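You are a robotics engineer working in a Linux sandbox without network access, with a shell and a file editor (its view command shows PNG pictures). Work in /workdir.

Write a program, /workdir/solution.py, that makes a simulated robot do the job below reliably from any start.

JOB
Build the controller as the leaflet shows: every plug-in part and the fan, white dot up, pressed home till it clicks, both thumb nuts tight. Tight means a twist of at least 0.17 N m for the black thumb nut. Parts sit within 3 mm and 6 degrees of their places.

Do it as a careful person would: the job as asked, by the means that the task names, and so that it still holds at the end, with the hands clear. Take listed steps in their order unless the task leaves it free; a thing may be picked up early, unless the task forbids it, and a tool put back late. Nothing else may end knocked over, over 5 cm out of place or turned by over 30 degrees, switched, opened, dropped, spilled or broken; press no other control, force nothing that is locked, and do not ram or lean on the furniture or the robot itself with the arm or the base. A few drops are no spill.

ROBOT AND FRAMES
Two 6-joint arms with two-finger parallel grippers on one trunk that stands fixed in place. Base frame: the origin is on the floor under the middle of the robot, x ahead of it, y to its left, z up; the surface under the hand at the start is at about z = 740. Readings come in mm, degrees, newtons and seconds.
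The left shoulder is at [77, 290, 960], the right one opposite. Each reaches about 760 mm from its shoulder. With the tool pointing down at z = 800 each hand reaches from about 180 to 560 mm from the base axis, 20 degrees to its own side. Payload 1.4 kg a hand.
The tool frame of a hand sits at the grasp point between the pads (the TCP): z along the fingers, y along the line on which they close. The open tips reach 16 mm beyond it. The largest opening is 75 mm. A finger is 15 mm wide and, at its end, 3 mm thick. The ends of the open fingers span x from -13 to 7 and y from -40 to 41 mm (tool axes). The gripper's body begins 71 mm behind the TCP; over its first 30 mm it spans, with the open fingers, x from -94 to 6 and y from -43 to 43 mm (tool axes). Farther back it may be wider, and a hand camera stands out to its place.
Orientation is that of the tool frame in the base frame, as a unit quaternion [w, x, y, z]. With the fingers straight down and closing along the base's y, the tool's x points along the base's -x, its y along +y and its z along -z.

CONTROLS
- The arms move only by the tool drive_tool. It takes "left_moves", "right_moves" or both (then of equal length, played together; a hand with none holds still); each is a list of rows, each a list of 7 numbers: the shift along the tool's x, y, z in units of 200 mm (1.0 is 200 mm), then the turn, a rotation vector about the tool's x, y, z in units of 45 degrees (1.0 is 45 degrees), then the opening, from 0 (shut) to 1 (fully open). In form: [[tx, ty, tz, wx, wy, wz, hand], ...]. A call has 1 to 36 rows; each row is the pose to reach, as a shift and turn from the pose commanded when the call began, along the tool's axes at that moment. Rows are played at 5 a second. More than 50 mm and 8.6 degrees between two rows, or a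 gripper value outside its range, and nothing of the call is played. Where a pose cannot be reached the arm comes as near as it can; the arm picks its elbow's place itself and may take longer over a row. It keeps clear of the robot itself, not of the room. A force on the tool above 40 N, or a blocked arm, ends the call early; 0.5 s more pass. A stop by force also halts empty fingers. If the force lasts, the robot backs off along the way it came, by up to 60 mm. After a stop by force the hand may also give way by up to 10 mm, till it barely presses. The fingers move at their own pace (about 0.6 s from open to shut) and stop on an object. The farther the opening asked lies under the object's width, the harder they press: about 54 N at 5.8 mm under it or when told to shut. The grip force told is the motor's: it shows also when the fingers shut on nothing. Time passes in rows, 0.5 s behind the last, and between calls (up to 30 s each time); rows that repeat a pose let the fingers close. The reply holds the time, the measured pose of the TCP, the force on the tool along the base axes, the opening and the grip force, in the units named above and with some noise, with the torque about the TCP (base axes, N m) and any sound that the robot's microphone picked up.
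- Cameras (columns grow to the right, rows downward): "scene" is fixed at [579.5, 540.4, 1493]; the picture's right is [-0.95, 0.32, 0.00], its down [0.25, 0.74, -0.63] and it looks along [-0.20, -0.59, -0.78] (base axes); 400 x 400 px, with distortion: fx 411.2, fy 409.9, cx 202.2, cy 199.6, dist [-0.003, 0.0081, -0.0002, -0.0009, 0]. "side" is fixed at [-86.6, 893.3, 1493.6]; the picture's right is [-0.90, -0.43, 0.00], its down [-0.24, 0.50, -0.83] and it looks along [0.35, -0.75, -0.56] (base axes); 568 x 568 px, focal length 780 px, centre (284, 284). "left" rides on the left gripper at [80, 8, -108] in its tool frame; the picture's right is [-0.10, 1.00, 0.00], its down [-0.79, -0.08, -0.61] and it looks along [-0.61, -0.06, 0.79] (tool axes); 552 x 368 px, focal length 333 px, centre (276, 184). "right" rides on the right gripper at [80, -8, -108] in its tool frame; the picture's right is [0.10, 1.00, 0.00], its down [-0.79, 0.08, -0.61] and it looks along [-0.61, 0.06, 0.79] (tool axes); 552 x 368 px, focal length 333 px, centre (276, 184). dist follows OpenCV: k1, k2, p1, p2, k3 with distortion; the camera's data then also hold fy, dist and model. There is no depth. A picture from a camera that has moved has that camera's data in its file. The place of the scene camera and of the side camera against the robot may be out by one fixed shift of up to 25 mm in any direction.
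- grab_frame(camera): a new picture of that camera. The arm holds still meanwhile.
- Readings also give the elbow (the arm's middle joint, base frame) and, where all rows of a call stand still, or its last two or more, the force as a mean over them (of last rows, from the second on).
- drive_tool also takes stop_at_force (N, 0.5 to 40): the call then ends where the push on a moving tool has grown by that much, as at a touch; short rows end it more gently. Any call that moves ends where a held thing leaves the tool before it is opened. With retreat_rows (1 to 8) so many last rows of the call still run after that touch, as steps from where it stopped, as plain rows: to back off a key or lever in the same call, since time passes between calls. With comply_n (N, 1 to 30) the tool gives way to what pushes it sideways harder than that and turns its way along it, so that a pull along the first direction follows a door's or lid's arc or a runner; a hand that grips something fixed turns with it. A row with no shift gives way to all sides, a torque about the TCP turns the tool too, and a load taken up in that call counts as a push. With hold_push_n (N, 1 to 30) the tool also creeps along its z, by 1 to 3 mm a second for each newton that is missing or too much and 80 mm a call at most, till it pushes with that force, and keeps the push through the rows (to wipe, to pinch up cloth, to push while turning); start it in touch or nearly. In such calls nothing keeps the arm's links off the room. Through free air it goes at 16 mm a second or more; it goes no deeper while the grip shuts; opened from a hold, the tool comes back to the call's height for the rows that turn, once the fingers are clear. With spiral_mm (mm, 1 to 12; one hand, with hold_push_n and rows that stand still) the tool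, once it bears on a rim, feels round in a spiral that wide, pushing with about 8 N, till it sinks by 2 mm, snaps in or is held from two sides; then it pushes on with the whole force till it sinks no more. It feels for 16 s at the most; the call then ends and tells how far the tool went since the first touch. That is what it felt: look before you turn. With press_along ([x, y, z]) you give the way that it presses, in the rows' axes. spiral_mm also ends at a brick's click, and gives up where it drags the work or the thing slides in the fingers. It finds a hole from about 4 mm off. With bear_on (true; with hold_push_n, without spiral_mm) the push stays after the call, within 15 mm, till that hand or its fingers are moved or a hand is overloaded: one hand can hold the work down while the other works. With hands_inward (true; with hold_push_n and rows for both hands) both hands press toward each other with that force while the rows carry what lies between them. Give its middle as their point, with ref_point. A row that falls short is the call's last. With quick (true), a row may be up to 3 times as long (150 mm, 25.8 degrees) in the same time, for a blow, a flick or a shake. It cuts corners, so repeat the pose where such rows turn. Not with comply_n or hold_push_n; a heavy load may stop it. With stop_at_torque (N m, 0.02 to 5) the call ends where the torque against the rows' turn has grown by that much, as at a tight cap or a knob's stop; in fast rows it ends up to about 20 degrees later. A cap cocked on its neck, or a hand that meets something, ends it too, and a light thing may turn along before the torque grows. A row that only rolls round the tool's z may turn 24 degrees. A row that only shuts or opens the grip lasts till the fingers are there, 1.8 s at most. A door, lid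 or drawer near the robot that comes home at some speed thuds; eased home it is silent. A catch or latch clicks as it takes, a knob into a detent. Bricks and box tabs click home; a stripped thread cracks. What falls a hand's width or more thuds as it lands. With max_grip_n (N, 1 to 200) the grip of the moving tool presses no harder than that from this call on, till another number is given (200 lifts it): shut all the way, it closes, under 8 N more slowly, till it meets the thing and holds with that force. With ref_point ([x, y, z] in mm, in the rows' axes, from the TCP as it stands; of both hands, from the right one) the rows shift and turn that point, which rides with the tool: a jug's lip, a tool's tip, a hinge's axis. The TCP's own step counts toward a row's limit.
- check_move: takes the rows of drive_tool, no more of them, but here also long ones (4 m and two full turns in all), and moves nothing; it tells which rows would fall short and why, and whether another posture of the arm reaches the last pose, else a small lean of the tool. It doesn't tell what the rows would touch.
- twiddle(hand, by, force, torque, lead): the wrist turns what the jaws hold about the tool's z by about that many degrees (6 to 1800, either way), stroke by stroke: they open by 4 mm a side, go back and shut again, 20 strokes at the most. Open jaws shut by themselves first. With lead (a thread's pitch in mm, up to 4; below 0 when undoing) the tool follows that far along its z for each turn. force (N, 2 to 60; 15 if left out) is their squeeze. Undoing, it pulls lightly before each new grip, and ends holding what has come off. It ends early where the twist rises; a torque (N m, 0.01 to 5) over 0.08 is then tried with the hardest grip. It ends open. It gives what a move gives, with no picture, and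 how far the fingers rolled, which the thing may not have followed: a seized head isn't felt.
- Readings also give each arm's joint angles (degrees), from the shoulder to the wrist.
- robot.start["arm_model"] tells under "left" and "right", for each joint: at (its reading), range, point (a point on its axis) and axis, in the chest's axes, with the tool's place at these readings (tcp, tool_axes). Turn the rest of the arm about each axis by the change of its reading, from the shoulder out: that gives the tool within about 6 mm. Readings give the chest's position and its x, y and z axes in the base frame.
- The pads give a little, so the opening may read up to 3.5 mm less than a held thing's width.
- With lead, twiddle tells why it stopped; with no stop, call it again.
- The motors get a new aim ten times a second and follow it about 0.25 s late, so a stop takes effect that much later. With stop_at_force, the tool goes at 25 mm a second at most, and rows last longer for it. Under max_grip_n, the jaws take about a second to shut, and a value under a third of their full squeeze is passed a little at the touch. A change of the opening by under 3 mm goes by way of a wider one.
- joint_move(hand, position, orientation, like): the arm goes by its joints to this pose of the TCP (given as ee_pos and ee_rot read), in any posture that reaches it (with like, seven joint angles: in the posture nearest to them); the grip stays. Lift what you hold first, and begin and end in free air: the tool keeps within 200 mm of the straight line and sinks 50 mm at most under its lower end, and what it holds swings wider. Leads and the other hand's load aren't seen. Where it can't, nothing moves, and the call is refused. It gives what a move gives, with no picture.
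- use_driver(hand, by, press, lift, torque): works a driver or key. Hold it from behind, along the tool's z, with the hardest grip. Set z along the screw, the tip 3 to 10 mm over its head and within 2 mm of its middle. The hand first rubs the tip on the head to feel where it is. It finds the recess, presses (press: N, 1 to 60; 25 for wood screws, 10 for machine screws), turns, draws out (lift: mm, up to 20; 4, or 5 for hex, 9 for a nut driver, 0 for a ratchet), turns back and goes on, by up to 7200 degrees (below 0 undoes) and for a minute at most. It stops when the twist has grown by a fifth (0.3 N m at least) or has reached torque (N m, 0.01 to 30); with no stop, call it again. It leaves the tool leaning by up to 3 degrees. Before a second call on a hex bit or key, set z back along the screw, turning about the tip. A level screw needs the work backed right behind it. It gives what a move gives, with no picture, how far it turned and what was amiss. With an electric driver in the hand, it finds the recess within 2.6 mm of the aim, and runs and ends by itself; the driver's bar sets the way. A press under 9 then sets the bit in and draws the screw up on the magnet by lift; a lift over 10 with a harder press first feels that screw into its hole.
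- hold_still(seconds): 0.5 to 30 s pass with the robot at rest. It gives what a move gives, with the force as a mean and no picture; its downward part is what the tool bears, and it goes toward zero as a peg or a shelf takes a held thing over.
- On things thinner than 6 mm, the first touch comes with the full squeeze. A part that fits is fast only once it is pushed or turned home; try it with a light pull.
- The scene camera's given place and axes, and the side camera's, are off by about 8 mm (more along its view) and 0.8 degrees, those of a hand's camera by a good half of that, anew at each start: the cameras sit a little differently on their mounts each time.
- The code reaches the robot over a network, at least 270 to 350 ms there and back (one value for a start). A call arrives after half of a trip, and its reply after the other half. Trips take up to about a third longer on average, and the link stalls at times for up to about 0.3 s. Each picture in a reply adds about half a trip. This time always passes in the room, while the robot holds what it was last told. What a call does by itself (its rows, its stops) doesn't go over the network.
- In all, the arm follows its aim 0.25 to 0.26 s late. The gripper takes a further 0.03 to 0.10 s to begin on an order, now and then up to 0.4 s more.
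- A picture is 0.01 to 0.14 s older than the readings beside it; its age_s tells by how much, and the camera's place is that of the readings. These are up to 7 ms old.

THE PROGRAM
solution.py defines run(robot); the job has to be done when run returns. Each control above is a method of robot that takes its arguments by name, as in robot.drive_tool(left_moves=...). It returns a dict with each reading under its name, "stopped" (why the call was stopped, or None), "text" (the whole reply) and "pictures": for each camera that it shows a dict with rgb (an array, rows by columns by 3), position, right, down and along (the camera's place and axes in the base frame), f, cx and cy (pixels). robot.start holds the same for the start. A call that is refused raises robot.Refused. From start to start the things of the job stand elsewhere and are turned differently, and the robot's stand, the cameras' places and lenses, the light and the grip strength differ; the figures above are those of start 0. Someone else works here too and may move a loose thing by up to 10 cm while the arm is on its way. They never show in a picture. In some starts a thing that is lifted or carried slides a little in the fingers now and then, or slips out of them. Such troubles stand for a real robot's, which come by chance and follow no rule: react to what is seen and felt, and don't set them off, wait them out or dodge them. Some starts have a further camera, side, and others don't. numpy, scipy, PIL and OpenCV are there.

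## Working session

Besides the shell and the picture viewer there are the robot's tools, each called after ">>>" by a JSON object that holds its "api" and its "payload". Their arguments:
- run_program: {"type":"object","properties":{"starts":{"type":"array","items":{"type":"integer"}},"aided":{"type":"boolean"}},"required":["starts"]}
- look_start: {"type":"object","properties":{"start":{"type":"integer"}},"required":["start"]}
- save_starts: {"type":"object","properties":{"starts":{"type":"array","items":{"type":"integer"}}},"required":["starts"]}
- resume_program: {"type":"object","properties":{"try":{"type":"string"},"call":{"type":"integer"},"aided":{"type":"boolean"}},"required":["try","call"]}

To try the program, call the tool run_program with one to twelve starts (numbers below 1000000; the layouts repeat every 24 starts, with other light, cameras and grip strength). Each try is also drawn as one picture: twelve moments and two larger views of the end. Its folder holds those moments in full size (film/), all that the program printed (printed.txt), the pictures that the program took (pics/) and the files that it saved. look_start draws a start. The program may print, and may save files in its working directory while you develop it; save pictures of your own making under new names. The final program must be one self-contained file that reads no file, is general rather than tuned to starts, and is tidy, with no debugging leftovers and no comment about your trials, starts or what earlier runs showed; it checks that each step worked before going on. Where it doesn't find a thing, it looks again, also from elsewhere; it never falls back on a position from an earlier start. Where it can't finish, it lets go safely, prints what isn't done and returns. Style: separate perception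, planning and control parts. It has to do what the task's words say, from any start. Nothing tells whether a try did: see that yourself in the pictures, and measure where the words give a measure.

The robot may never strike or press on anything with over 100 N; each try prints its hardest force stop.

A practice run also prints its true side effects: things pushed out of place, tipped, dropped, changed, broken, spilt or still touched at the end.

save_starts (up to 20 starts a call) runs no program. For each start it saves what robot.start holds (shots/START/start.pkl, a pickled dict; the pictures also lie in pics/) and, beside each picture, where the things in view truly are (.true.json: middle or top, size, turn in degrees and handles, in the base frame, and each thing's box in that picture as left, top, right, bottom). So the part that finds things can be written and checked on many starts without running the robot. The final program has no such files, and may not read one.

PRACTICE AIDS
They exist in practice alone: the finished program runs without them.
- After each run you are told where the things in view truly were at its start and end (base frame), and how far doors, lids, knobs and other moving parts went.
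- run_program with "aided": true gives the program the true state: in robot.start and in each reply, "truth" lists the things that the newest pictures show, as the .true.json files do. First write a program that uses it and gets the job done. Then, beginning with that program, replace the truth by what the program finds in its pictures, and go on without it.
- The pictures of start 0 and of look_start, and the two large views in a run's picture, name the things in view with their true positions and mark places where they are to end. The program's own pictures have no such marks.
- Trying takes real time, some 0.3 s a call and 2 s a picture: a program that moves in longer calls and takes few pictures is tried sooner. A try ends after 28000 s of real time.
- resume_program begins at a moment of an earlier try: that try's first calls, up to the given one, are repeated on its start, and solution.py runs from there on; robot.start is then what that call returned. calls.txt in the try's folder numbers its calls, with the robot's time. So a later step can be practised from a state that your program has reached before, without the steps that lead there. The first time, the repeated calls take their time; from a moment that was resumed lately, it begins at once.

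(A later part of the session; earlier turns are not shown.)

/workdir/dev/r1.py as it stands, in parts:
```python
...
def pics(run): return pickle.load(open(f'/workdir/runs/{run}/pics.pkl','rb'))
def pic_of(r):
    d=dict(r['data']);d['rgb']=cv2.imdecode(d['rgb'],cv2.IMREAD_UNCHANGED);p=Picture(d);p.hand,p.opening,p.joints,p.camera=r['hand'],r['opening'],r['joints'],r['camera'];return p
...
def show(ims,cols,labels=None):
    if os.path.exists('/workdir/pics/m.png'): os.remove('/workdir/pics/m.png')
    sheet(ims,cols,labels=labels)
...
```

>>> {"api": "run_program", "payload": {"starts": [144,145,146,147,148,149,150,151,152,153,154,155], "aided": false}}

```text
start 144: the program ran to its end; ended at 1185 s after 805 calls; force stops 0; side effects: none; picture: runs/038_start144/film.png
truly, at the start (base frame, mm): grey controller base middle [411.0, -73.0, 788.0], turned -90.0 degrees; green main board middle [551.0, -105.0, 768.0], turned -90.0 degrees; white spacer middle [350.0, 204.0, 771.0], turned 10.0 degrees; white spacer middle [318.0, -196.0, 762.0], turned 159.0 degrees; grey fan bridge middle [377.0, -309.0, 761.0], turned -90.0 degrees; processor module middle [325.0, 287.0, 749.0], turned -14.0 degrees; purple driver module middle [522.0, 210.0, 759.0], turned 82.0 degrees; purple driver module middle [607.0, 195.0, 759.0], turned 104.0 degrees; purple driver module middle [473.0, 159.0, 759.0], turned 160.0 degrees; yellow relay middle [358.0, 67.0, 760.0], turned -130.0 degrees; red fuse middle [375.0, 136.0, 759.0], turned -20.0 degrees; orange terminal middle [304.0, -67.0, 751.0], turned -30.0 degrees; orange terminal middle [439.0, 202.0, 760.0], turned 117.0 degrees; black thumb nut middle [573.0, -259.0, 756.0], turned -153.0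 degrees; black thumb nut middle [583.0, -364.0, 756.0], turned 148.0 degrees; black fan middle [448.0, -271.0, 759.0], turned 37.0 degrees
truly, at the end (base frame, mm): grey controller base middle [411.0, -73.0, 788.0], turned -90.0 degrees; green main board middle [456.0, -82.0, 800.0], turned -90.0 degrees; white spacer middle [350.0, 204.0, 771.0], turned 10.0 degrees; white spacer middle [318.0, -196.0, 762.0], turned 159.0 degrees; grey fan bridge middle [377.0, -309.0, 761.0], turned -90.0 degrees; processor module middle [325.0, 287.0, 749.0], turned -14.0 degrees; purple driver module middle [522.0, 210.0, 759.0], turned 82.0 degrees; purple driver module middle [607.0, 195.0, 759.0], turned 104.0 degrees; purple driver module middle [473.0, 159.0, 759.0], turned 160.0 degrees; yellow relay middle [358.0, 67.0, 760.0], turned -130.0 degrees; red fuse middle [375.0, 136.0, 759.0], turned -20.0 degrees; orange terminal middle [304.0, -67.0, 751.0], turned -30.0 degrees; orange terminal middle [439.0, 202.0, 760.0], turned 117.0 degrees; black thumb nut middle [573.0, -259.0, 756.0], turned -153.0 degrees; black thumb nut middle [583.0, -364.0, 756.0], turned 148.0 degrees; black fan middle [448.0, -271.0, 759.0], turned 37.0 degrees
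Trying again: a thing has slipped out of the fingers.
Trying again: no board was found.
Trying again: no board was found.
Trying again: no board was found.
Trying again: no board was found.
Trying again: no board was found.
Trying again: no board was found.
Trying again: no board was found.
Trying again: no board was found.
Trying again: no board was found.
Trying again: no board was found.
Trying again: no board was found.
Trying again: no board was found.
Trying again: no board was found.
Stopped: no board was found.
Not done: board, processor, driver, driver, driver, fuse, relay, terminal, terminal, spacer, spacer, bridge, nut, nut, fan

start 145: the program ran to its end; ended at 1169 s after 550 calls; force stops 0; side effects: none; picture: runs/038_start145/film.png
truly, at the start (base frame, mm): grey controller base middle [361.0, -123.0, 788.0], turned -90.0 degrees; green main board middle [501.0, -155.0, 768.0], turned -90.0 degrees; white spacer middle [371.0, 105.0, 771.0], turned 59.0 degrees; white spacer middle [335.0, 184.0, 762.0], turned -73.0 degrees; grey fan bridge middle [327.0, -359.0, 761.0], turned -90.0 degrees; processor module middle [438.0, 152.0, 758.0], turned 179.0 degrees; purple driver module middle [338.0, 21.0, 759.0], turned -137.0 degrees; purple driver module middle [438.0, 91.0, 759.0], turned 80.0 degrees; purple driver module middle [267.0, -84.0, 750.0], turned -93.0 degrees; yellow relay middle [578.0, 124.0, 751.0], turned 130.0 degrees; red fuse middle [240.0, 71.0, 750.0], turned -60.0 degrees; orange terminal middle [381.0, 18.0, 760.0], turned 42.0 degrees; orange terminal middle [227.0, 140.0, 751.0], turned 85.0 degrees; black thumb nut middle [224.0, -349.0, 747.0], turned -167.0 degrees; black thumb nut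 middle [409.0, -416.0, 756.0], turned -139.0 degrees; black fan middle [410.0, -324.0, 759.0], turned -46.0 degrees
truly, at the end (base frame, mm): grey controller base middle [361.0, -123.0, 788.0], turned -90.0 degrees; green main board middle [361.0, -124.0, 776.0], turned -90.0 degrees; white spacer middle [368.0, -31.0, 789.0], turned 75.0 degrees; white spacer middle [367.0, -215.0, 789.0], turned -43.0 degrees; grey fan bridge middle [367.0, -123.0, 816.0], turned 90.0 degrees; processor module middle [395.0, -80.0, 777.0], turned -90.0 degrees; purple driver module middle [329.0, -129.0, 778.0], turned 89.0 degrees; purple driver module middle [329.0, -93.0, 778.0], turned 90.0 degrees; purple driver module middle [329.0, -57.0, 778.0], turned -90.0 degrees; yellow relay middle [397.0, -176.0, 779.0], turned 90.0 degrees; red fuse middle [363.0, -177.0, 778.0], turned -90.0 degrees; orange terminal middle [325.0, -168.0, 779.0], turned -91.0 degrees; orange terminal middle [324.0, -204.0, 779.0], turned 90.0 degrees; black thumb nut middle [366.0, -215.0, 822.0], turned -18.0 degrees; black thumb nut middle [367.0, -31.0, 822.0], turned -82.0 degrees; black fan middle [367.0, -123.0, 825.0], turned 90.0 degrees
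The controller is built.

start 146: the program ran to its end; ended at 1273 s after 613 calls; force stops 0; side effects: none; picture: runs/038_start146/film.png
truly, at the start (base frame, mm): grey controller base middle [411.0, -123.0, 788.0], turned -90.0 degrees; green main board middle [551.0, -155.0, 768.0], turned -90.0 degrees; white spacer middle [309.0, 50.0, 762.0], turned 95.0 degrees; white spacer middle [318.0, 99.0, 762.0], turned -49.0 degrees; grey fan bridge middle [377.0, -359.0, 761.0], turned -90.0 degrees; processor module middle [624.0, 110.0, 755.0], turned -149.0 degrees; purple driver module middle [355.0, 119.0, 759.0], turned -102.0 degrees; purple driver module middle [432.0, 61.0, 759.0], turned 136.0 degrees; purple driver module middle [610.0, 2.0, 759.0], turned -149.0 degrees; yellow relay middle [458.0, 7.0, 760.0], turned -14.0 degrees; red fuse middle [362.0, 21.0, 759.0], turned -121.0 degrees; orange terminal middle [260.0, -144.0, 751.0], turned -21.0 degrees; orange terminal middle [453.0, -264.0, 760.0], turned -47.0 degrees; black thumb nut middle [451.0, -404.0, 756.0], turned -93.0 degrees; black thumb nut middle [271.0, -404.0, 747.0], turned -28.0 degrees; black fan middle [471.0, -321.0, 759.0], turned -54.0 degrees
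truly, at the end (base frame, mm): grey controller base middle [411.0, -123.0, 788.0], turned -90.0 degrees; green main board middle [411.0, -123.0, 776.0], turned -90.0 degrees; white spacer middle [418.0, -31.0, 789.0], turned 32.0 degrees; white spacer middle [417.0, -214.0, 789.0], turned -111.0 degrees; grey fan bridge middle [417.0, -123.0, 816.0], turned 90.0 degrees; processor module middle [445.0, -79.0, 777.0], turned -90.0 degrees; purple driver module middle [380.0, -57.0, 778.0], turned -90.0 degrees; purple driver module middle [379.0, -93.0, 778.0], turned 91.0 degrees; purple driver module middle [379.0, -129.0, 778.0], turned -91.0 degrees; yellow relay middle [447.0, -175.0, 779.0], turned -91.0 degrees; red fuse middle [413.0, -177.0, 778.0], turned -90.0 degrees; orange terminal middle [375.0, -203.0, 779.0], turned 90.0 degrees; orange terminal middle [375.0, -167.0, 779.0], turned 90.0 degrees; black thumb nut middle [417.0, -31.0, 822.0], turned -55.0 degrees; black thumb nut middle [417.0, -215.0, 822.0], turned 94.0 degrees; black fan middle [417.0, -123.0, 825.0], turned 0.0 degrees
The controller is built.

start 147: the program ran to its end; ended at 1389 s after 646 calls; force stops 0; side effects: none; picture: runs/038_start147/film.png
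truly, at the start (base frame, mm): grey controller base middle [361.0, -23.0, 788.0], turned -90.0 degrees; green main board middle [501.0, -55.0, 768.0], turned -90.0 degrees; white spacer middle [265.0, 291.0, 762.0], turned 37.0 degrees; white spacer middle [429.0, 250.0, 771.0], turned -31.0 degrees; grey fan bridge middle [327.0, -259.0, 761.0], turned -90.0 degrees; processor module middle [263.0, 202.0, 750.0], turned 148.0 degrees; purple driver module middle [369.0, 144.0, 759.0], turned 156.0 degrees; purple driver module middle [471.0, 254.0, 759.0], turned -124.0 degrees; purple driver module middle [224.0, 146.0, 750.0], turned -116.0 degrees; yellow relay middle [265.0, 77.0, 751.0], turned -149.0 degrees; red fuse middle [559.0, 248.0, 759.0], turned 7.0 degrees; orange terminal middle [203.0, 287.0, 751.0], turned 169.0 degrees; orange terminal middle [302.0, 298.0, 751.0], turned -23.0 degrees; black thumb nut middle [411.0, -193.0, 756.0], turned -18.0 degrees; black thumb nut middle [402.0, -344.0, 756.0], turned -161.0 degrees; black fan middle [244.0, -126.0, 750.0], turned 107.0 degrees
truly, at the end (base frame, mm): grey controller base middle [362.0, -23.0, 788.0], turned -90.0 degrees; green main board middle [362.0, -23.0, 776.0], turned -90.0 degrees; white spacer middle [368.0, 69.0, 789.0], turned -100.0 degrees; white spacer middle [367.0, -115.0, 789.0], turned -166.0 degrees; grey fan bridge middle [368.0, -23.0, 816.0], turned -91.0 degrees; processor module middle [396.0, 21.0, 777.0], turned -91.0 degrees; purple driver module middle [330.0, 43.0, 778.0], turned 88.0 degrees; purple driver module middle [330.0, 7.0, 778.0], turned 89.0 degrees; purple driver module middle [329.0, -29.0, 778.0], turned -91.0 degrees; yellow relay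 middle [397.0, -75.0, 779.0], turned 89.0 degrees; red fuse middle [363.0, -77.0, 778.0], turned -91.0 degrees; orange terminal middle [325.0, -103.0, 779.0], turned 90.0 degrees; orange terminal middle [325.0, -66.0, 779.0], turned -92.0 degrees; black thumb nut middle [367.0, -115.0, 822.0], turned 63.0 degrees; black thumb nut middle [368.0, 69.0, 822.0], turned -47.0 degrees; black fan middle [368.0, -23.0, 825.0], turned 179.0 degrees
The controller is built.

start 148: the program ran to its end; ended at 1853 s after 911 calls; force stops 0; side effects: none; picture: runs/038_start148/film.png
truly, at the start (base frame, mm): grey controller base middle [411.0, -73.0, 788.0], turned -90.0 degrees; green main board middle [551.0, -105.0, 768.0], turned -90.0 degrees; white spacer middle [608.0, 61.0, 771.0], turned 151.0 degrees; white spacer middle [605.0, 197.0, 771.0], turned -84.0 degrees; grey fan bridge middle [377.0, -309.0, 761.0], turned -90.0 degrees; processor module middle [570.0, 150.0, 758.0], turned -90.0 degrees; purple driver module middle [379.0, 202.0, 759.0], turned 92.0 degrees; purple driver module middle [410.0, 153.0, 759.0], turned 11.0 degrees; purple driver module middle [425.0, 106.0, 759.0], turned 175.0 degrees; yellow relay middle [569.0, 200.0, 760.0], turned 110.0 degrees; red fuse middle [401.0, 66.0, 759.0], turned -100.0 degrees; orange terminal middle [268.0, 113.0, 751.0], turned -126.0 degrees; orange terminal middle [336.0, 76.0, 760.0], turned 54.0 degrees; black thumb nut middle [486.0, -423.0, 756.0], turned 26.0 degrees; black thumb nut middle [469.0, -241.0, 756.0], turned -170.0 degrees; black fan middle [286.0, -220.0, 750.0], turned 28.0 degrees
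truly, at the end (base frame, mm): grey controller base middle [412.0, -73.0, 788.0], turned -91.0 degrees; green main board middle [412.0, -72.0, 776.0], turned -91.0 degrees; white spacer middle [417.0, -165.0, 789.0], turned 136.0 degrees; white spacer middle [419.0, 19.0, 789.0], turned -129.0 degrees; grey fan bridge middle [418.0, -73.0, 816.0], turned 89.0 degrees; processor module middle [447.0, -29.0, 777.0], turned -91.0 degrees; purple driver module middle [381.0, -6.0, 778.0], turned 88.0 degrees; purple driver module middle [380.0, -78.0, 778.0], turned -90.0 degrees; purple driver module middle [380.0, -42.0, 778.0], turned 89.0 degrees; yellow relay middle [447.0, -125.0, 779.0], turned 89.0 degrees; red fuse middle [413.0, -127.0, 778.0], turned -91.0 degrees; orange terminal middle [375.0, -152.0, 779.0], turned -90.0 degrees; orange terminal middle [375.0, -116.0, 779.0], turned -91.0 degrees; black thumb nut middle [419.0, 19.0, 822.0], turned 46.0 degrees; black thumb nut middle [417.0, -165.0, 822.0], turned 174.0 degrees; black fan middle [418.0, -73.0, 825.0], turned 90.0 degrees
Trying again: the fingers missed the nut.
Trying again: the fingers missed the nut.
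The controller is built.

start 149: the program ran to its end; ended at 1409 s after 662 calls; force stops 0; side effects: none; picture: runs/038_start149/film.png
truly, at the start (base frame, mm): grey controller base middle [411.0, -73.0, 788.0], turned -90.0 degrees; green main board middle [551.0, -105.0, 768.0], turned -90.0 degrees; white spacer middle [298.0, 132.0, 762.0], turned 165.0 degrees; white spacer middle [350.0, 111.0, 771.0], turned 149.0 degrees; grey fan bridge middle [377.0, -309.0, 761.0], turned -90.0 degrees; processor module middle [386.0, 209.0, 758.0], turned -23.0 degrees; purple driver module middle [404.0, 105.0, 759.0], turned 15.0 degrees; purple driver module middle [315.0, -12.0, 750.0], turned -45.0 degrees; purple driver module middle [320.0, 283.0, 750.0], turned 72.0 degrees; yellow relay middle [268.0, 84.0, 751.0], turned 94.0 degrees; red fuse middle [421.0, 166.0, 759.0], turned -135.0 degrees; orange terminal middle [365.0, 79.0, 760.0], turned 165.0 degrees; orange terminal middle [307.0, -74.0, 751.0], turned 80.0 degrees; black thumb nut middle [433.0, -378.0, 756.0], turned -29.0 degrees; black thumb nut middle [446.0, -283.0, 756.0], turned -23.0 degrees; black fan middle [445.0, -224.0, 759.0], turned -118.0 degrees
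truly, at the end (base frame, mm): grey controller base middle [411.0, -73.0, 788.0], turned -90.0 degrees; green main board middle [411.0, -74.0, 776.0], turned -90.0 degrees; white spacer middle [417.0, 19.0, 789.0], turned 151.0 degrees; white spacer middle [417.0, -166.0, 789.0], turned 177.0 degrees; grey fan bridge middle [418.0, -73.0, 816.0], turned -90.0 degrees; processor module middle [445.0, -30.0, 777.0], turned -90.0 degrees; purple driver module middle [378.0, -8.0, 778.0], turned -89.0 degrees; purple driver module middle [379.0, -44.0, 778.0], turned -90.0 degrees; purple driver module middle [379.0, -80.0, 778.0], turned -90.0 degrees; yellow relay middle [447.0, -125.0, 779.0], turned 90.0 degrees; red fuse middle [413.0, -128.0, 778.0], turned 90.0 degrees; orange terminal middle [375.0, -118.0, 779.0], turned -90.0 degrees; orange terminal middle [375.0, -154.0, 779.0], turned 90.0 degrees; black thumb nut middle [417.0, -165.0, 822.0], turned 120.0 degrees; black thumb nut middle [417.0, 19.0, 822.0], turned 88.0 degrees; black fan middle [418.0, -73.0, 825.0], turned 0.0 degrees
The controller is built.

start 150: the program ran to its end; ended at 1494 s after 762 calls; force stops 0; side effects: none; picture: runs/038_start150/film.png
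truly, at the start (base frame, mm): grey controller base middle [461.0, -23.0, 788.0], turned -90.0 degrees; green main board middle [601.0, -55.0, 768.0], turned -90.0 degrees; white spacer middle [390.0, 321.0, 762.0], turned -89.0 degrees; white spacer middle [322.0, 136.0, 762.0], turned -114.0 degrees; grey fan bridge middle [427.0, -259.0, 761.0], turned -90.0 degrees; processor module middle [328.0, 239.0, 749.0], turned 118.0 degrees; purple driver module middle [460.0, 314.0, 750.0], turned -100.0 degrees; purple driver module middle [710.0, 239.0, 750.0], turned 77.0 degrees; purple driver module middle [366.0, 25.0, 750.0], turned 42.0 degrees; yellow relay middle [584.0, 100.0, 760.0], turned -64.0 degrees; red fuse middle [525.0, 131.0, 759.0], turned 10.0 degrees; orange terminal middle [351.0, 242.0, 746.0], turned 119.0 degrees; orange terminal middle [581.0, -207.0, 760.0], turned 2.0 degrees; black thumb nut middle [312.0, -274.0, 747.0], turned -86.0 degrees; black thumb nut middle [533.0, -343.0, 756.0], turned -121.0 degrees; black fan middle [347.0, -100.0, 750.0], turned 26.0 degrees
truly, at the end (base frame, mm): grey controller base middle [461.0, -22.0, 788.0], turned -91.0 degrees; green main board middle [461.0, -22.0, 776.0], turned -90.0 degrees; white spacer middle [468.0, 69.0, 789.0], turned -111.0 degrees; white spacer middle [467.0, -114.0, 789.0], turned -174.0 degrees; grey fan bridge middle [468.0, -22.0, 816.0], turned -90.0 degrees; processor module middle [496.0, 22.0, 777.0], turned -90.0 degrees; purple driver module middle [430.0, 45.0, 778.0], turned 90.0 degrees; purple driver module middle [430.0, 9.0, 778.0], turned 90.0 degrees; purple driver module middle [429.0, -27.0, 778.0], turned 90.0 degrees; yellow relay middle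 [497.0, -74.0, 779.0], turned -90.0 degrees; red fuse middle [463.0, -76.0, 778.0], turned -90.0 degrees; orange terminal middle [425.0, -101.0, 779.0], turned 89.0 degrees; orange terminal middle [425.0, -65.0, 779.0], turned 90.0 degrees; black thumb nut middle [468.0, 70.0, 822.0], turned -160.0 degrees; black thumb nut middle [467.0, -114.0, 822.0], turned -120.0 degrees; black fan middle [468.0, -22.0, 825.0], turned 0.0 degrees
The controller is built.

start 151: the program ran to its end; ended at 1481 s after 789 calls; force stops 0; side effects: none; picture: runs/038_start151/film.png
truly, at the start (base frame, mm): grey controller base middle [461.0, -23.0, 788.0], turned -90.0 degrees; green main board middle [601.0, -55.0, 768.0], turned -90.0 degrees; white spacer middle [454.0, 172.0, 771.0], turned -126.0 degrees; white spacer middle [319.0, -56.0, 762.0], turned 38.0 degrees; grey fan bridge middle [427.0, -259.0, 761.0], turned -90.0 degrees; processor module middle [349.0, 107.0, 749.0], turned 49.0 degrees; purple driver module middle [477.0, 240.0, 759.0], turned -2.0 degrees; purple driver module middle [472.0, 132.0, 759.0], turned 84.0 degrees; purple driver module middle [368.0, 202.0, 750.0], turned -29.0 degrees; yellow relay middle [653.0, 110.0, 760.0], turned 28.0 degrees; red fuse middle [650.0, 209.0, 759.0], turned 69.0 degrees; orange terminal middle [390.0, 275.0, 751.0], turned -88.0 degrees; orange terminal middle [370.0, -115.0, 751.0], turned -89.0 degrees; black thumb nut middle [509.0, -241.0, 756.0], turned -91.0 degrees; black thumb nut middle [346.0, -233.0, 747.0], turned -33.0 degrees; black fan middle [341.0, -169.0, 750.0], turned 49.0 degrees
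truly, at the end (base frame, mm): grey controller base middle [463.0, -23.0, 788.0], turned -91.0 degrees; green main board middle [462.0, -22.0, 776.0], turned -91.0 degrees; white spacer middle [468.0, -115.0, 789.0], turned 144.0 degrees; white spacer middle [470.0, 69.0, 789.0], turned -23.0 degrees; grey fan bridge middle [469.0, -22.0, 816.0], turned -91.0 degrees; processor module middle [497.0, 21.0, 777.0], turned -90.0 degrees; purple driver module middle [432.0, 44.0, 778.0], turned -91.0 degrees; purple driver module middle [431.0, 8.0, 778.0], turned 89.0 degrees; purple driver module middle [430.0, -28.0, 778.0], turned -90.0 degrees; yellow relay middle [497.0, -75.0, 779.0], turned 89.0 degrees; red fuse middle [463.0, -76.0, 778.0], turned 89.0 degrees; orange terminal middle [425.0, -102.0, 779.0], turned -91.0 degrees; orange terminal middle [426.0, -66.0, 779.0], turned -91.0 degrees; black thumb nut middle [467.0, -115.0, 822.0], turned -11.0 degrees; black thumb nut middle [470.0, 69.0, 822.0], turned -135.0 degrees; black fan middle [469.0, -22.0, 825.0], turned 90.0 degrees
The controller is built.

start 152: the program ran to its end; ended at 1816 s after 899 calls; force stops 0; side effects: none; picture: runs/038_start152/film.png
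truly, at the start (base frame, mm): grey controller base middle [461.0, -73.0, 788.0], turned -90.0 degrees; green main board middle [601.0, -105.0, 768.0], turned -90.0 degrees; white spacer middle [368.0, -103.0, 762.0], turned 6.0 degrees; white spacer middle [336.0, -219.0, 762.0], turned 22.0 degrees; grey fan bridge middle [427.0, -309.0, 761.0], turned -90.0 degrees; processor module middle [620.0, 150.0, 758.0], turned -90.0 degrees; purple driver module middle [708.0, 48.0, 750.0], turned -9.0 degrees; purple driver module middle [326.0, -83.0, 750.0], turned 175.0 degrees; purple driver module middle [390.0, 131.0, 759.0], turned 151.0 degrees; yellow relay middle [404.0, 85.0, 760.0], turned -36.0 degrees; red fuse middle [411.0, 235.0, 743.0], turned 178.0 degrees; orange terminal middle [338.0, -158.0, 751.0], turned 35.0 degrees; orange terminal middle [310.0, 95.0, 751.0], turned 29.0 degrees; black thumb nut middle [716.0, -354.0, 747.0], turned -96.0 degrees; black thumb nut middle [532.0, -369.0, 756.0], turned 130.0 degrees; black fan middle [530.0, -310.0, 759.0], turned -90.0 degrees
truly, at the end (base frame, mm): grey controller base middle [454.0, -71.0, 788.0], turned -89.0 degrees; green main board middle [454.0, -71.0, 776.0], turned -89.0 degrees; white spacer middle [462.0, -162.0, 789.0], turned -69.0 degrees; white spacer middle [459.0, 21.0, 789.0], turned 111.0 degrees; grey fan bridge middle [461.0, -71.0, 816.0], turned 91.0 degrees; processor module middle [487.0, -27.0, 777.0], turned -89.0 degrees; purple driver module middle [422.0, -78.0, 778.0], turned 91.0 degrees; purple driver module middle [422.0, -42.0, 778.0], turned 91.0 degrees; purple driver module middle [421.0, -6.0, 778.0], turned 91.0 degrees; yellow relay middle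 [491.0, -122.0, 779.0], turned -89.0 degrees; red fuse middle [457.0, -125.0, 778.0], turned -88.0 degrees; orange terminal middle [419.0, -152.0, 779.0], turned 92.0 degrees; orange terminal middle [419.0, -116.0, 779.0], turned 91.0 degrees; black thumb nut middle [459.0, 21.0, 822.0], turned 48.0 degrees; black thumb nut middle [462.0, -163.0, 822.0], turned -52.0 degrees; black fan middle [461.0, -71.0, 825.0], turned -89.0 degrees
Trying again: the driver is no longer there.
Trying again: the fingers missed the driver.
Trying again: the fingers missed the fuse.
Trying again: the fingers missed the fuse.
Trying again: the fingers missed the fuse.
Trying again: a thing has slipped out of the fingers.
The controller is built.

start 153: the program ran to its end; ended at 1778 s after 922 calls; force stops 0; side effects: none; picture: runs/038_start153/film.png
truly, at the start (base frame, mm): grey controller base middle [362.0, -20.0, 788.0], turned 101.0 degrees; green main board middle [551.0, -55.0, 768.0], turned -90.0 degrees; white spacer middle [272.0, 125.0, 762.0], turned 51.0 degrees; white spacer middle [427.0, 148.0, 771.0], turned -66.0 degrees; grey fan bridge middle [377.0, -259.0, 761.0], turned -90.0 degrees; processor module middle [567.0, 241.0, 758.0], turned -13.0 degrees; purple driver module middle [470.0, 4.0, 759.0], turned -87.0 degrees; purple driver module middle [471.0, 249.0, 759.0], turned -127.0 degrees; purple driver module middle [483.0, 81.0, 759.0], turned -142.0 degrees; yellow relay middle [698.0, 231.0, 751.0], turned 93.0 degrees; red fuse middle [354.0, 323.0, 750.0], turned 20.0 degrees; orange terminal middle [316.0, 184.0, 751.0], turned -167.0 degrees; orange terminal middle [344.0, 142.0, 760.0], turned 52.0 degrees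; black thumb nut middle [479.0, -346.0, 756.0], turned -15.0 degrees; black thumb nut middle [565.0, -295.0, 756.0], turned -90.0 degrees; black fan middle [455.0, -202.0, 759.0], turned 48.0 degrees
truly, at the end (base frame, mm): grey controller base middle [422.0, 30.0, 791.0], turned 153.0 degrees; green main board middle [423.0, 29.0, 779.0], turned 153.0 degrees; white spacer middle [501.0, -17.0, 795.0], turned 157.0 degrees; white spacer middle [337.0, 66.0, 788.0], turned -67.0 degrees; grey fan bridge middle [418.0, 24.0, 818.0], turned -27.0 degrees; processor module middle [447.0, -21.0, 780.0], turned 153.0 degrees; purple driver module middle [464.0, 44.0, 782.0], turned -27.0 degrees; purple driver module middle [496.0, 28.0, 784.0], turned 153.0 degrees; purple driver module middle [432.0, 60.0, 781.0], turned 153.0 degrees; yellow relay middle [360.0, 20.0, 779.0], turned 153.0 degrees; red fuse middle [374.0, 52.0, 778.0], turned -27.0 degrees; orange terminal middle [367.0, 98.0, 779.0], turned 153.0 degrees; orange terminal middle [400.0, 81.0, 780.0], turned 153.0 degrees; black thumb nut middle [336.0, 65.0, 821.0], turned 94.0 degrees; black thumb nut middle [500.0, -18.0, 828.0], turned -34.0 degrees; black fan middle [417.0, 23.0, 827.0], turned 64.0 degrees
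Trying again: the hand did not get round the board.
Trying again: the hand did not get round the nut.
Trying again: the controller is no longer there.
While making good: a thing has slipped out of the fingers.
The controller is built.

start 154: the program ran to its end; ended at 1486 s after 735 calls; force stops 0; side effects: none; picture: runs/038_start154/film.png
truly, at the start (base frame, mm): grey controller base middle [411.0, -123.0, 788.0], turned -90.0 degrees; green main board middle [551.0, -155.0, 768.0], turned -90.0 degrees; white spacer middle [476.0, 19.0, 771.0], turned 162.0 degrees; white spacer middle [367.0, 263.0, 762.0], turned -39.0 degrees; grey fan bridge middle [377.0, -359.0, 761.0], turned -90.0 degrees; processor module middle [297.0, 127.0, 749.0], turned -119.0 degrees; purple driver module middle [307.0, 11.0, 750.0], turned 76.0 degrees; purple driver module middle [362.0, 108.0, 759.0], turned 169.0 degrees; purple driver module middle [349.0, 22.0, 759.0], turned 36.0 degrees; yellow relay middle [276.0, -83.0, 751.0], turned 106.0 degrees; red fuse middle [347.0, 203.0, 750.0], turned -79.0 degrees; orange terminal middle [657.0, 145.0, 746.0], turned -85.0 degrees; orange terminal middle [418.0, 39.0, 760.0], turned -11.0 degrees; black thumb nut middle [494.0, -408.0, 756.0], turned 176.0 degrees; black thumb nut middle [309.0, -350.0, 747.0], turned -58.0 degrees; black fan middle [470.0, -322.0, 759.0], turned -173.0 degrees
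truly, at the end (base frame, mm): grey controller base middle [411.0, -123.0, 788.0], turned -90.0 degrees; green main board middle [411.0, -123.0, 776.0], turned -90.0 degrees; white spacer middle [417.0, -215.0, 789.0], turned 69.0 degrees; white spacer middle [418.0, -31.0, 789.0], turned -162.0 degrees; grey fan bridge middle [418.0, -122.0, 816.0], turned 89.0 degrees; processor module middle [445.0, -80.0, 777.0], turned -90.0 degrees; purple driver module middle [380.0, -57.0, 778.0], turned 90.0 degrees; purple driver module middle [380.0, -129.0, 778.0], turned 90.0 degrees; purple driver module middle [379.0, -93.0, 778.0], turned -90.0 degrees; yellow relay middle [447.0, -176.0, 779.0], turned 90.0 degrees; red fuse middle [413.0, -177.0, 778.0], turned -90.0 degrees; orange terminal middle [375.0, -203.0, 779.0], turned -90.0 degrees; orange terminal middle [375.0, -167.0, 779.0], turned 89.0 degrees; black thumb nut middle [418.0, -31.0, 822.0], turned -149.0 degrees; black thumb nut middle [417.0, -215.0, 822.0], turned 39.0 degrees; black fan middle [418.0, -122.0, 825.0], turned -90.0 degrees
Trying again: the hand did not get round the fuse.
Trying again: the fingers missed the relay.
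The controller is built.

start 155: the program ran to its end; ended at 1470 s after 723 calls; force stops 0; side effects: none; picture: runs/038_start155/film.png
truly, at the start (base frame, mm): grey controller base middle [361.0, 77.0, 788.0], turned -90.0 degrees; green main board middle [501.0, 45.0, 768.0], turned -90.0 degrees; white spacer middle [425.0, 226.0, 771.0], turned -37.0 degrees; white spacer middle [333.0, 433.0, 762.0], turned -141.0 degrees; grey fan bridge middle [327.0, -159.0, 761.0], turned -90.0 degrees; processor module middle [631.0, 337.0, 749.0], turned 157.0 degrees; purple driver module middle [369.0, 208.0, 759.0], turned -86.0 degrees; purple driver module middle [249.0, 405.0, 750.0], turned 27.0 degrees; purple driver module middle [266.0, 259.0, 750.0], turned -65.0 degrees; yellow relay middle [389.0, 384.0, 751.0], turned -171.0 degrees; red fuse middle [318.0, 270.0, 759.0], turned 33.0 degrees; orange terminal middle [519.0, 360.0, 760.0], turned 80.0 degrees; orange terminal middle [217.0, 244.0, 751.0], turned 129.0 degrees; black thumb nut middle [270.0, -190.0, 747.0], turned -82.0 degrees; black thumb nut middle [400.0, -86.0, 756.0], turned -39.0 degrees; black fan middle [418.0, -217.0, 759.0], turned -19.0 degrees
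truly, at the end (base frame, mm): grey controller base middle [361.0, 77.0, 788.0], turned -90.0 degrees; green main board middle [361.0, 78.0, 776.0], turned -90.0 degrees; white spacer middle [367.0, -15.0, 789.0], turned -53.0 degrees; white spacer middle [367.0, 169.0, 789.0], turned 114.0 degrees; grey fan bridge middle [367.0, 77.0, 816.0], turned -90.0 degrees; processor module middle [395.0, 122.0, 777.0], turned -90.0 degrees; purple driver module middle [329.0, 108.0, 778.0], turned 89.0 degrees; purple driver module middle [328.0, 72.0, 778.0], turned -90.0 degrees; purple driver module middle [329.0, 144.0, 778.0], turned -91.0 degrees; red fuse middle [363.0, 24.0, 778.0], turned -90.0 degrees; orange terminal middle [325.0, 34.0, 779.0], turned -90.0 degrees; orange terminal middle [325.0, -2.0, 779.0], turned -90.0 degrees; black thumb nut middle [367.0, -15.0, 822.0], turned 72.0 degrees; black thumb nut middle [367.0, 169.0, 822.0], turned 85.0 degrees; black fan middle [367.0, 77.0, 825.0], turned 90.0 degrees; green cloth middle [508.0, 482.0, 759.0], its own corners [[546.0, 540.0, 741.0], [608.0, 504.0, 743.0], [442.0, 459.0, 741.0], [477.0, 552.0, 743.0]], 24% lying open
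The controller is built.
```

```bash
cd /workdir/runs; sed -n '/== board/,$p' 038_start144/log.txt | head -24 | cut -c1-170; echo ======; grep -n "== \|PRINT\|SEARCH\|search\|  ! " 038_start153/log.txt | cut -c1-130 | grep -v "torque grew" | sed -n '1,5p;18,60p'; cd /workdir/dev; python3 - <<'E'
from r1 import *
P=pics('038_start144');show([pic_of(P[k]).rgb.astype(np.uint8) for k in (14,15,16,17,18,19)],3,[str(k) for k in range(14,20)])
E
```

```text
== board c26 t36 cpu15
   look#12 c28 r bas88 boa90 dri85 
  pick c28 right final=True w26.0 at[ 554. -128.  783.] lean20 q[20. 58. 63. 39. 95. 21.] grasp[10.   4.5 24.2] open8 risk0.9
   look#13 c30 r boa91 
   close w25.5
   shut w25.5 off [-0.7 -1.  -1.6] 
PRINT Trying again: a thing has slipped out of the fingers.
  SEARCH board
   look#14 c44 r bas71 hol98 ter74 rel88 
   look#15 c46 r bas87 bri82 hol95 spa96 fan97 
   look#16 c48 r bas51 hol94/12 spa93 ter94 dri88 dri83 
   look#17 c50 r bas88 bri84 hol94 spa83 rel98 ter87 dri88 
   look#18 c52 r bri92 bas55 spa96 nut98 
   look#19 c54 r nut84 nut97 
   look#20 c56 r nut97 nut97 
   look#21 c58 r fan96 nut98 nut94 
   look#22 c60 r bri88 hol96 bas83 spa88 rel95 dri89 ter87 fus82 
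   look#23 c63 l bas73 pro86 hol98 rel97 ter82 
   look#24 c65 l hol99 pro81 spa90 dri84 fus80 dri89 ter93 dri94 
   look#25 c67 l hol96 dri86 
   look#26 c69 l hol98 dri95 dri90 
   look#27 c71 l hol97 dri95 dri88 
   look#28 c73 l bas70 pro89 spa85 ter80 rel73 
   look#29 c75 l pro86 
======
28:== board c26 t36 cpu15
32:PRINT Trying again: the hand did not get round the board.
33:== board c38 t73 cpu17
49:== processor c71 t142 cpu19
60:== processor c95 t184 cpu23
240:== nut c445 t754 cpu61
260:PRINT Trying again: the hand did not get round the nut.
261:== nut c519 t951 cpu66
276:PRINT Trying again: the controller is no longer there.
277:   ! c556 F[ 0 -1  1] Tz-0.03 w0.0  25 (left hand): the held thing left the tool 
278:PRINT While making good: a thing has slipped out of the fingers.
284:  SEARCH nut
309:  search -> True
312:  SEARCH bridge
318:  search -> True
319:== nut c620 t1167 cpu94
338:== nut c661 t1246 cpu98
417:== fan c884 t1693 cpu113
433:PRINT The controller is built.
```

View /workdir/pics/m.png

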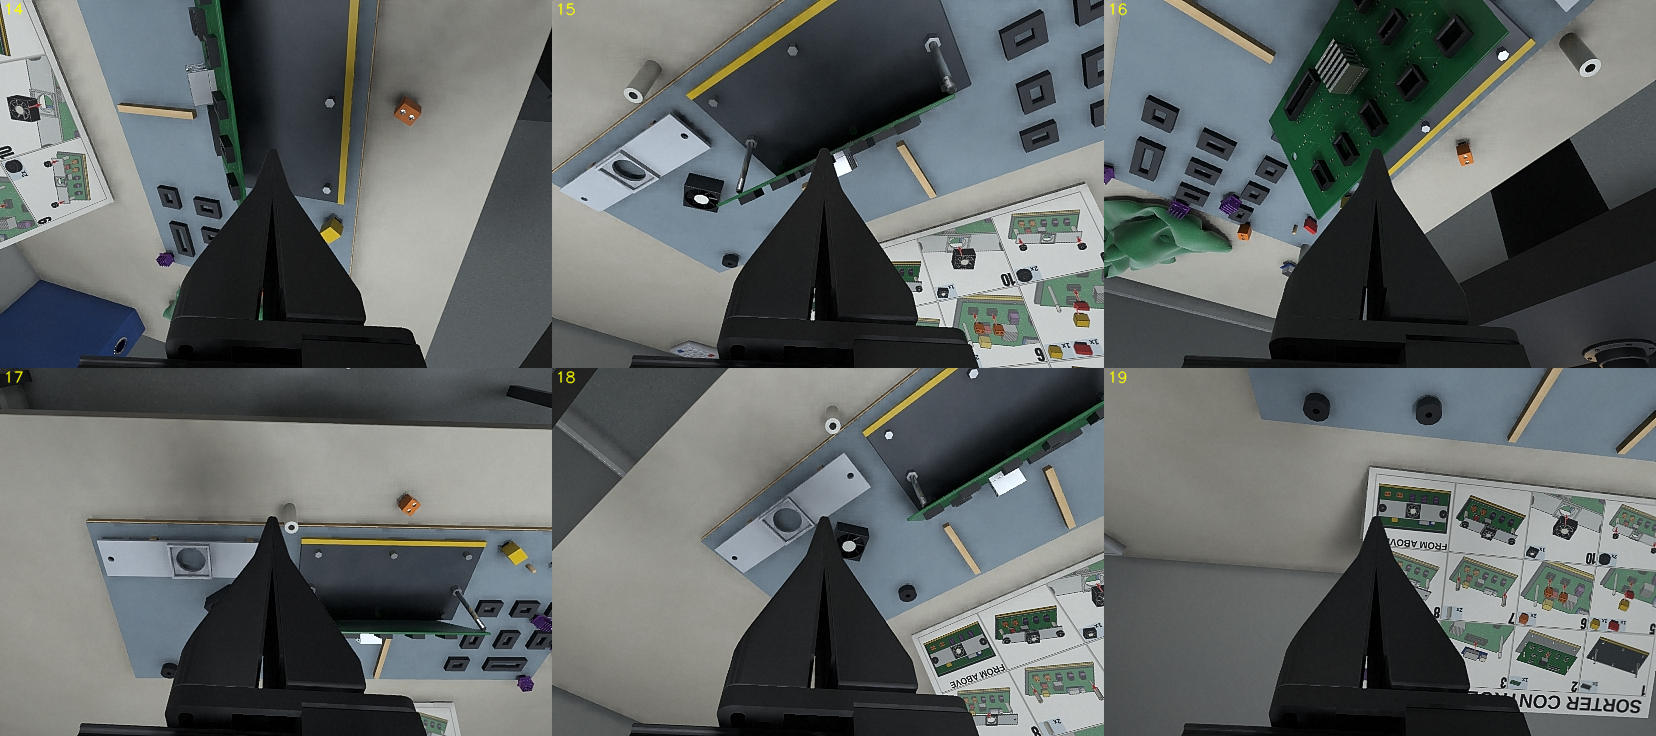

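View /workdir/runs/038_start153/film.png

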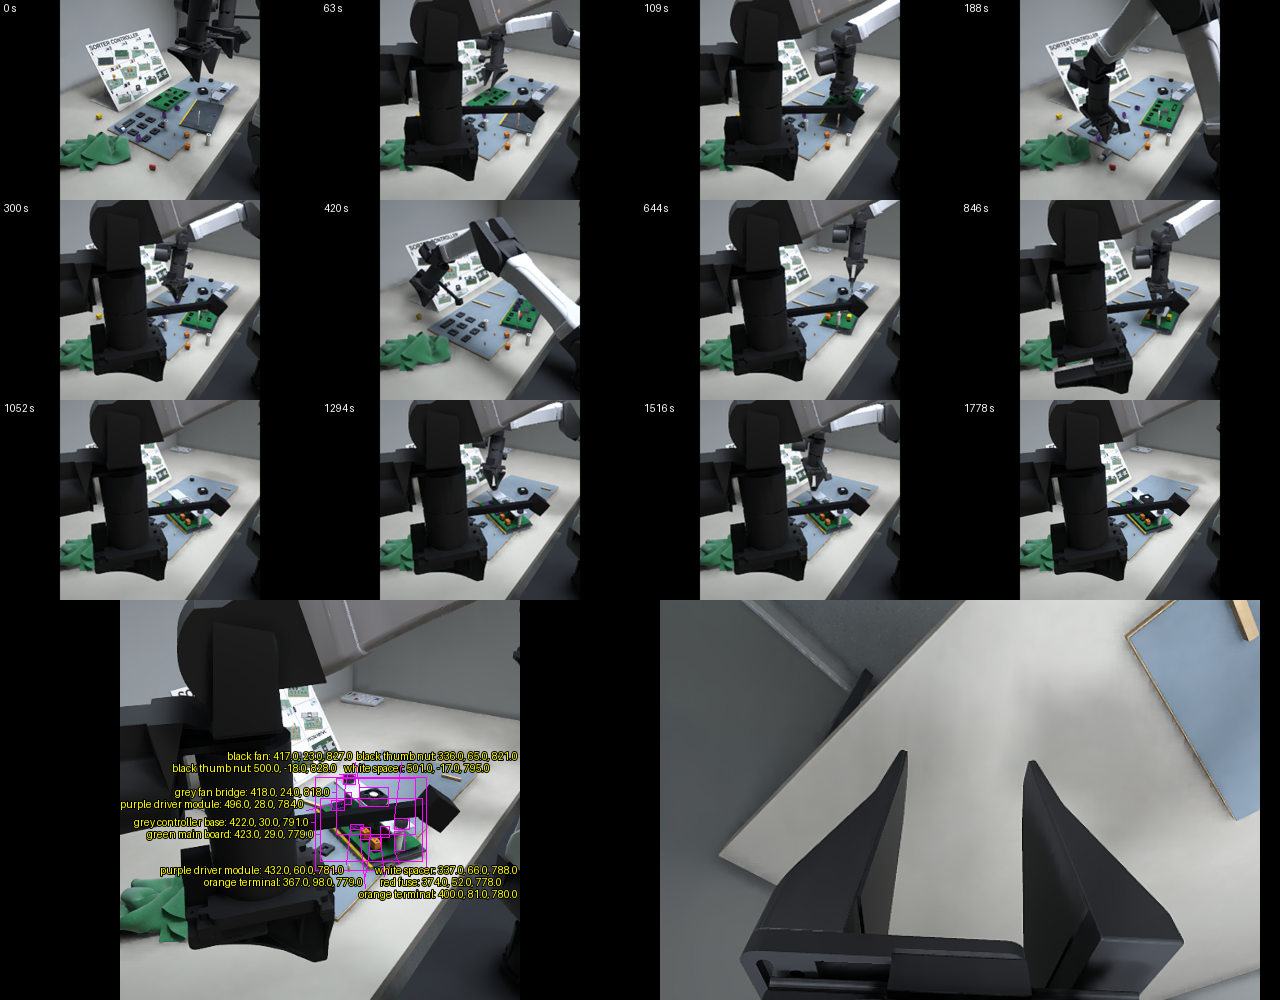

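```bash
cd /workdir/runs; sed -n 240,283p 038_start153/log.txt | cut -c1-150; sed -n 316,337p 038_start153/log.txt | cut -c1-150; sed -n '30,45p' 038_start144/calls.txt | tr '\n' ';'
```

```text
== nut c445 t754 cpu61
   look#93 c448 r nut88 
   look#94 c450 r  
   identify nut [ 471. -361.  755.] -> [ 470. -361.  756.] merit 1.93 tilt 0
  enter nut [ 471. -361.  756.] m1.93 
  pick c450 right final=True w23.7 at[ 471. -361.  769.] lean0 q[ -1.  48.  86.  44.  91. -62.] grasp[-0.   0.  19.8] open8 risk1.2
   look#95 c452 r nut97 
   close w23.0
   shut w23.0 off [ 0.8  0.9 -0.2] 
   look#96 c466 r *nut44 bri57 boa68 bas82 
   look#97 c468 r *nut44 bri56 boa80 bas87 
    push4 c470 [-0.   0.7  5. ]  F[-2  1  7] Tz-0.03 w23.0  
    turn28 [3.2 3.2 3.7] F[-1  0  4] Tz0.02 w22.4  
    turn28 [2.9 2.  4.6] F[0 1 5] Tz0.02 w22.4  
    turn28 [2.6 1.8 2.9] F[0 1 3] Tz0.03 w22.4  
    turn28 [2.2 1.2 2.2] F[1 1 2] Tz-0.02 w22.7  
    turn28 [2.4 1.4 1.2] F[0 2 3] Tz0.04 w23.0  
    turn28 [2.2 1.1 0.8] F[0 0 5] Tz0.01 w23.5  
    turn28 [2.5 1.1 0.6] F[0 1 5] Tz0.03 w23.8  
    turn28 [ 2.4  1.1 -0.2] F[0 0 5] Tz0.01 w23.5  
PRINT Trying again: the hand did not get round the nut.
== nut c519 t951 cpu66
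   look#98 c521 r bri37/10 boa59 bas89 hol97 
   look#99 c523 r bri27 bas0 
   identify nut [346.  60. 822.] -> [357.  40. 826.] merit 0.74 tilt 180
   look#100 c526 l boa62 bas87 bri14 
   identify nut [357.  40. 826.] -> [358.  39. 824.] merit 1.48 tilt 0
  enter nut [358.  37. 822.] m1.48 
  pick c526 left final=True w23.7 at[358.  37. 838.] lean0 q[ 44.  38.  87.  59.  88. -61.] grasp[ 0.   0.  22.8] open8 risk1.4
   look#101 c528 l boa23 bas61 bri31 nut79 fan95 
   close w23.0
   shut w23.0 off [-0.   0.2  0.6] 
   go miss 27 [356.  55. 869.] [ 30.  25.  98.  65.  93. 105.]
   look#102 c545 l *nut74 bas0 boa4/12 hol93 
   look#103 c549 l *nut72 bas8 boa1 hol93 
   look#104 c554 l *nut71 bas4 boa1 hol93 
PRINT Trying again: the controller is no longer there.
   ! c556 F[ 0 -1  1] Tz-0.03 w0.0  25 (left hand): the held thing left the tool 
PRINT While making good: a thing has slipped out of the fingers.
   look#105 c559 l boa3 bas8 bri6 fan97 nut92 
   look#106 c561 l bri7 bas40 boa5 hol96 
   identify nut [367.  29. 822.] -> [367.  29. 822.] merit 0.02 tilt 0
   look#107 c563 l bas10 boa7 fan72 nut84 
   identify nut [365.  96. 757.] -> [364.  96. 761.] merit 0.67 tilt 56
   look#133 c618 r bri49 boa48 hol98 bas92 
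   look#134 c620 r bri65 boa68 bas94 hol98/11 fan85 
  search -> True
== nut c620 t1167 cpu94
   look#135 c622 r boa76 bas76 hol96 bri59 
   look#136 c624 r bas88 
   identify nut [341.  56. 822.] -> [343.  55. 821.] merit 1.62 tilt 0
  enter nut [343.  55. 822.] m1.62 
  pick c624 right final=True w23.7 at[345.  55. 837.] lean0 q[ 59.  47.  70.  60.  91. -79.] grasp[-0.   0.  19.8] open8 risk1.3
   look#137 c626 r bas93 boa86 nut68 
   close w23.0
   shut w23.0 off [-0.4 -0.4  0.3] 
    turn25 [ 5.2 -1.5  2.8] F[ 1 -1  5] Tz0.08 w22.4  
   ! c640 F[-2 -2  0] Tz-0.08 w22.4  27 (right hand): the torque grew by the amount asked 
    turn28 [3.2 0.1 1.1] F[-2 -2  0] Tz-0.08 w22.4  27 (right hand): the torque grew by the amount asked 
    turn3 [2.2 0.8 1.2] F[0 0 0] Tz0.11 w22.4  
    turn3 [1.2 0.5 1.4] F[1 1 0] Tz0.11 w22.4  
    turn3 [2.2 0.4 1.3] F[1 0 1] Tz0.19 w22.4  
    turn3 [1.5 0.7 1.9] F[-1 -3  1] Tz0.26 w23.5  
    turn3 [1.5 0.5 2. ] F[ 0 -1  0] Tz0.24 w23.5  
    turn3 [2.1 0.7 2. ] F[-1 -2  0] Tz0.33 w23.5  
    turn3 [1.6 0.2 2.3] F[-2 -2  0] Tz0.42 w23.5  
30 60.9 s grab_frame;31 62.4 s drive_tool;32 63.5 s drive_tool;33 64.5 s drive_tool;34 65.5 s drive_tool;35 66.8 s drive_tool;36 67.8 s drive_tool;37 68.8 s drive_tool;38 70.0 s drive_tool;39 71.3 s drive_tool;40 72.3 s drive_tool;41 74.5 s drive_tool;42 76.0 s drive_tool;43 79.3 s drive_tool;44 79.6 s grab_frame;45 84.0 s drive_tool;
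```

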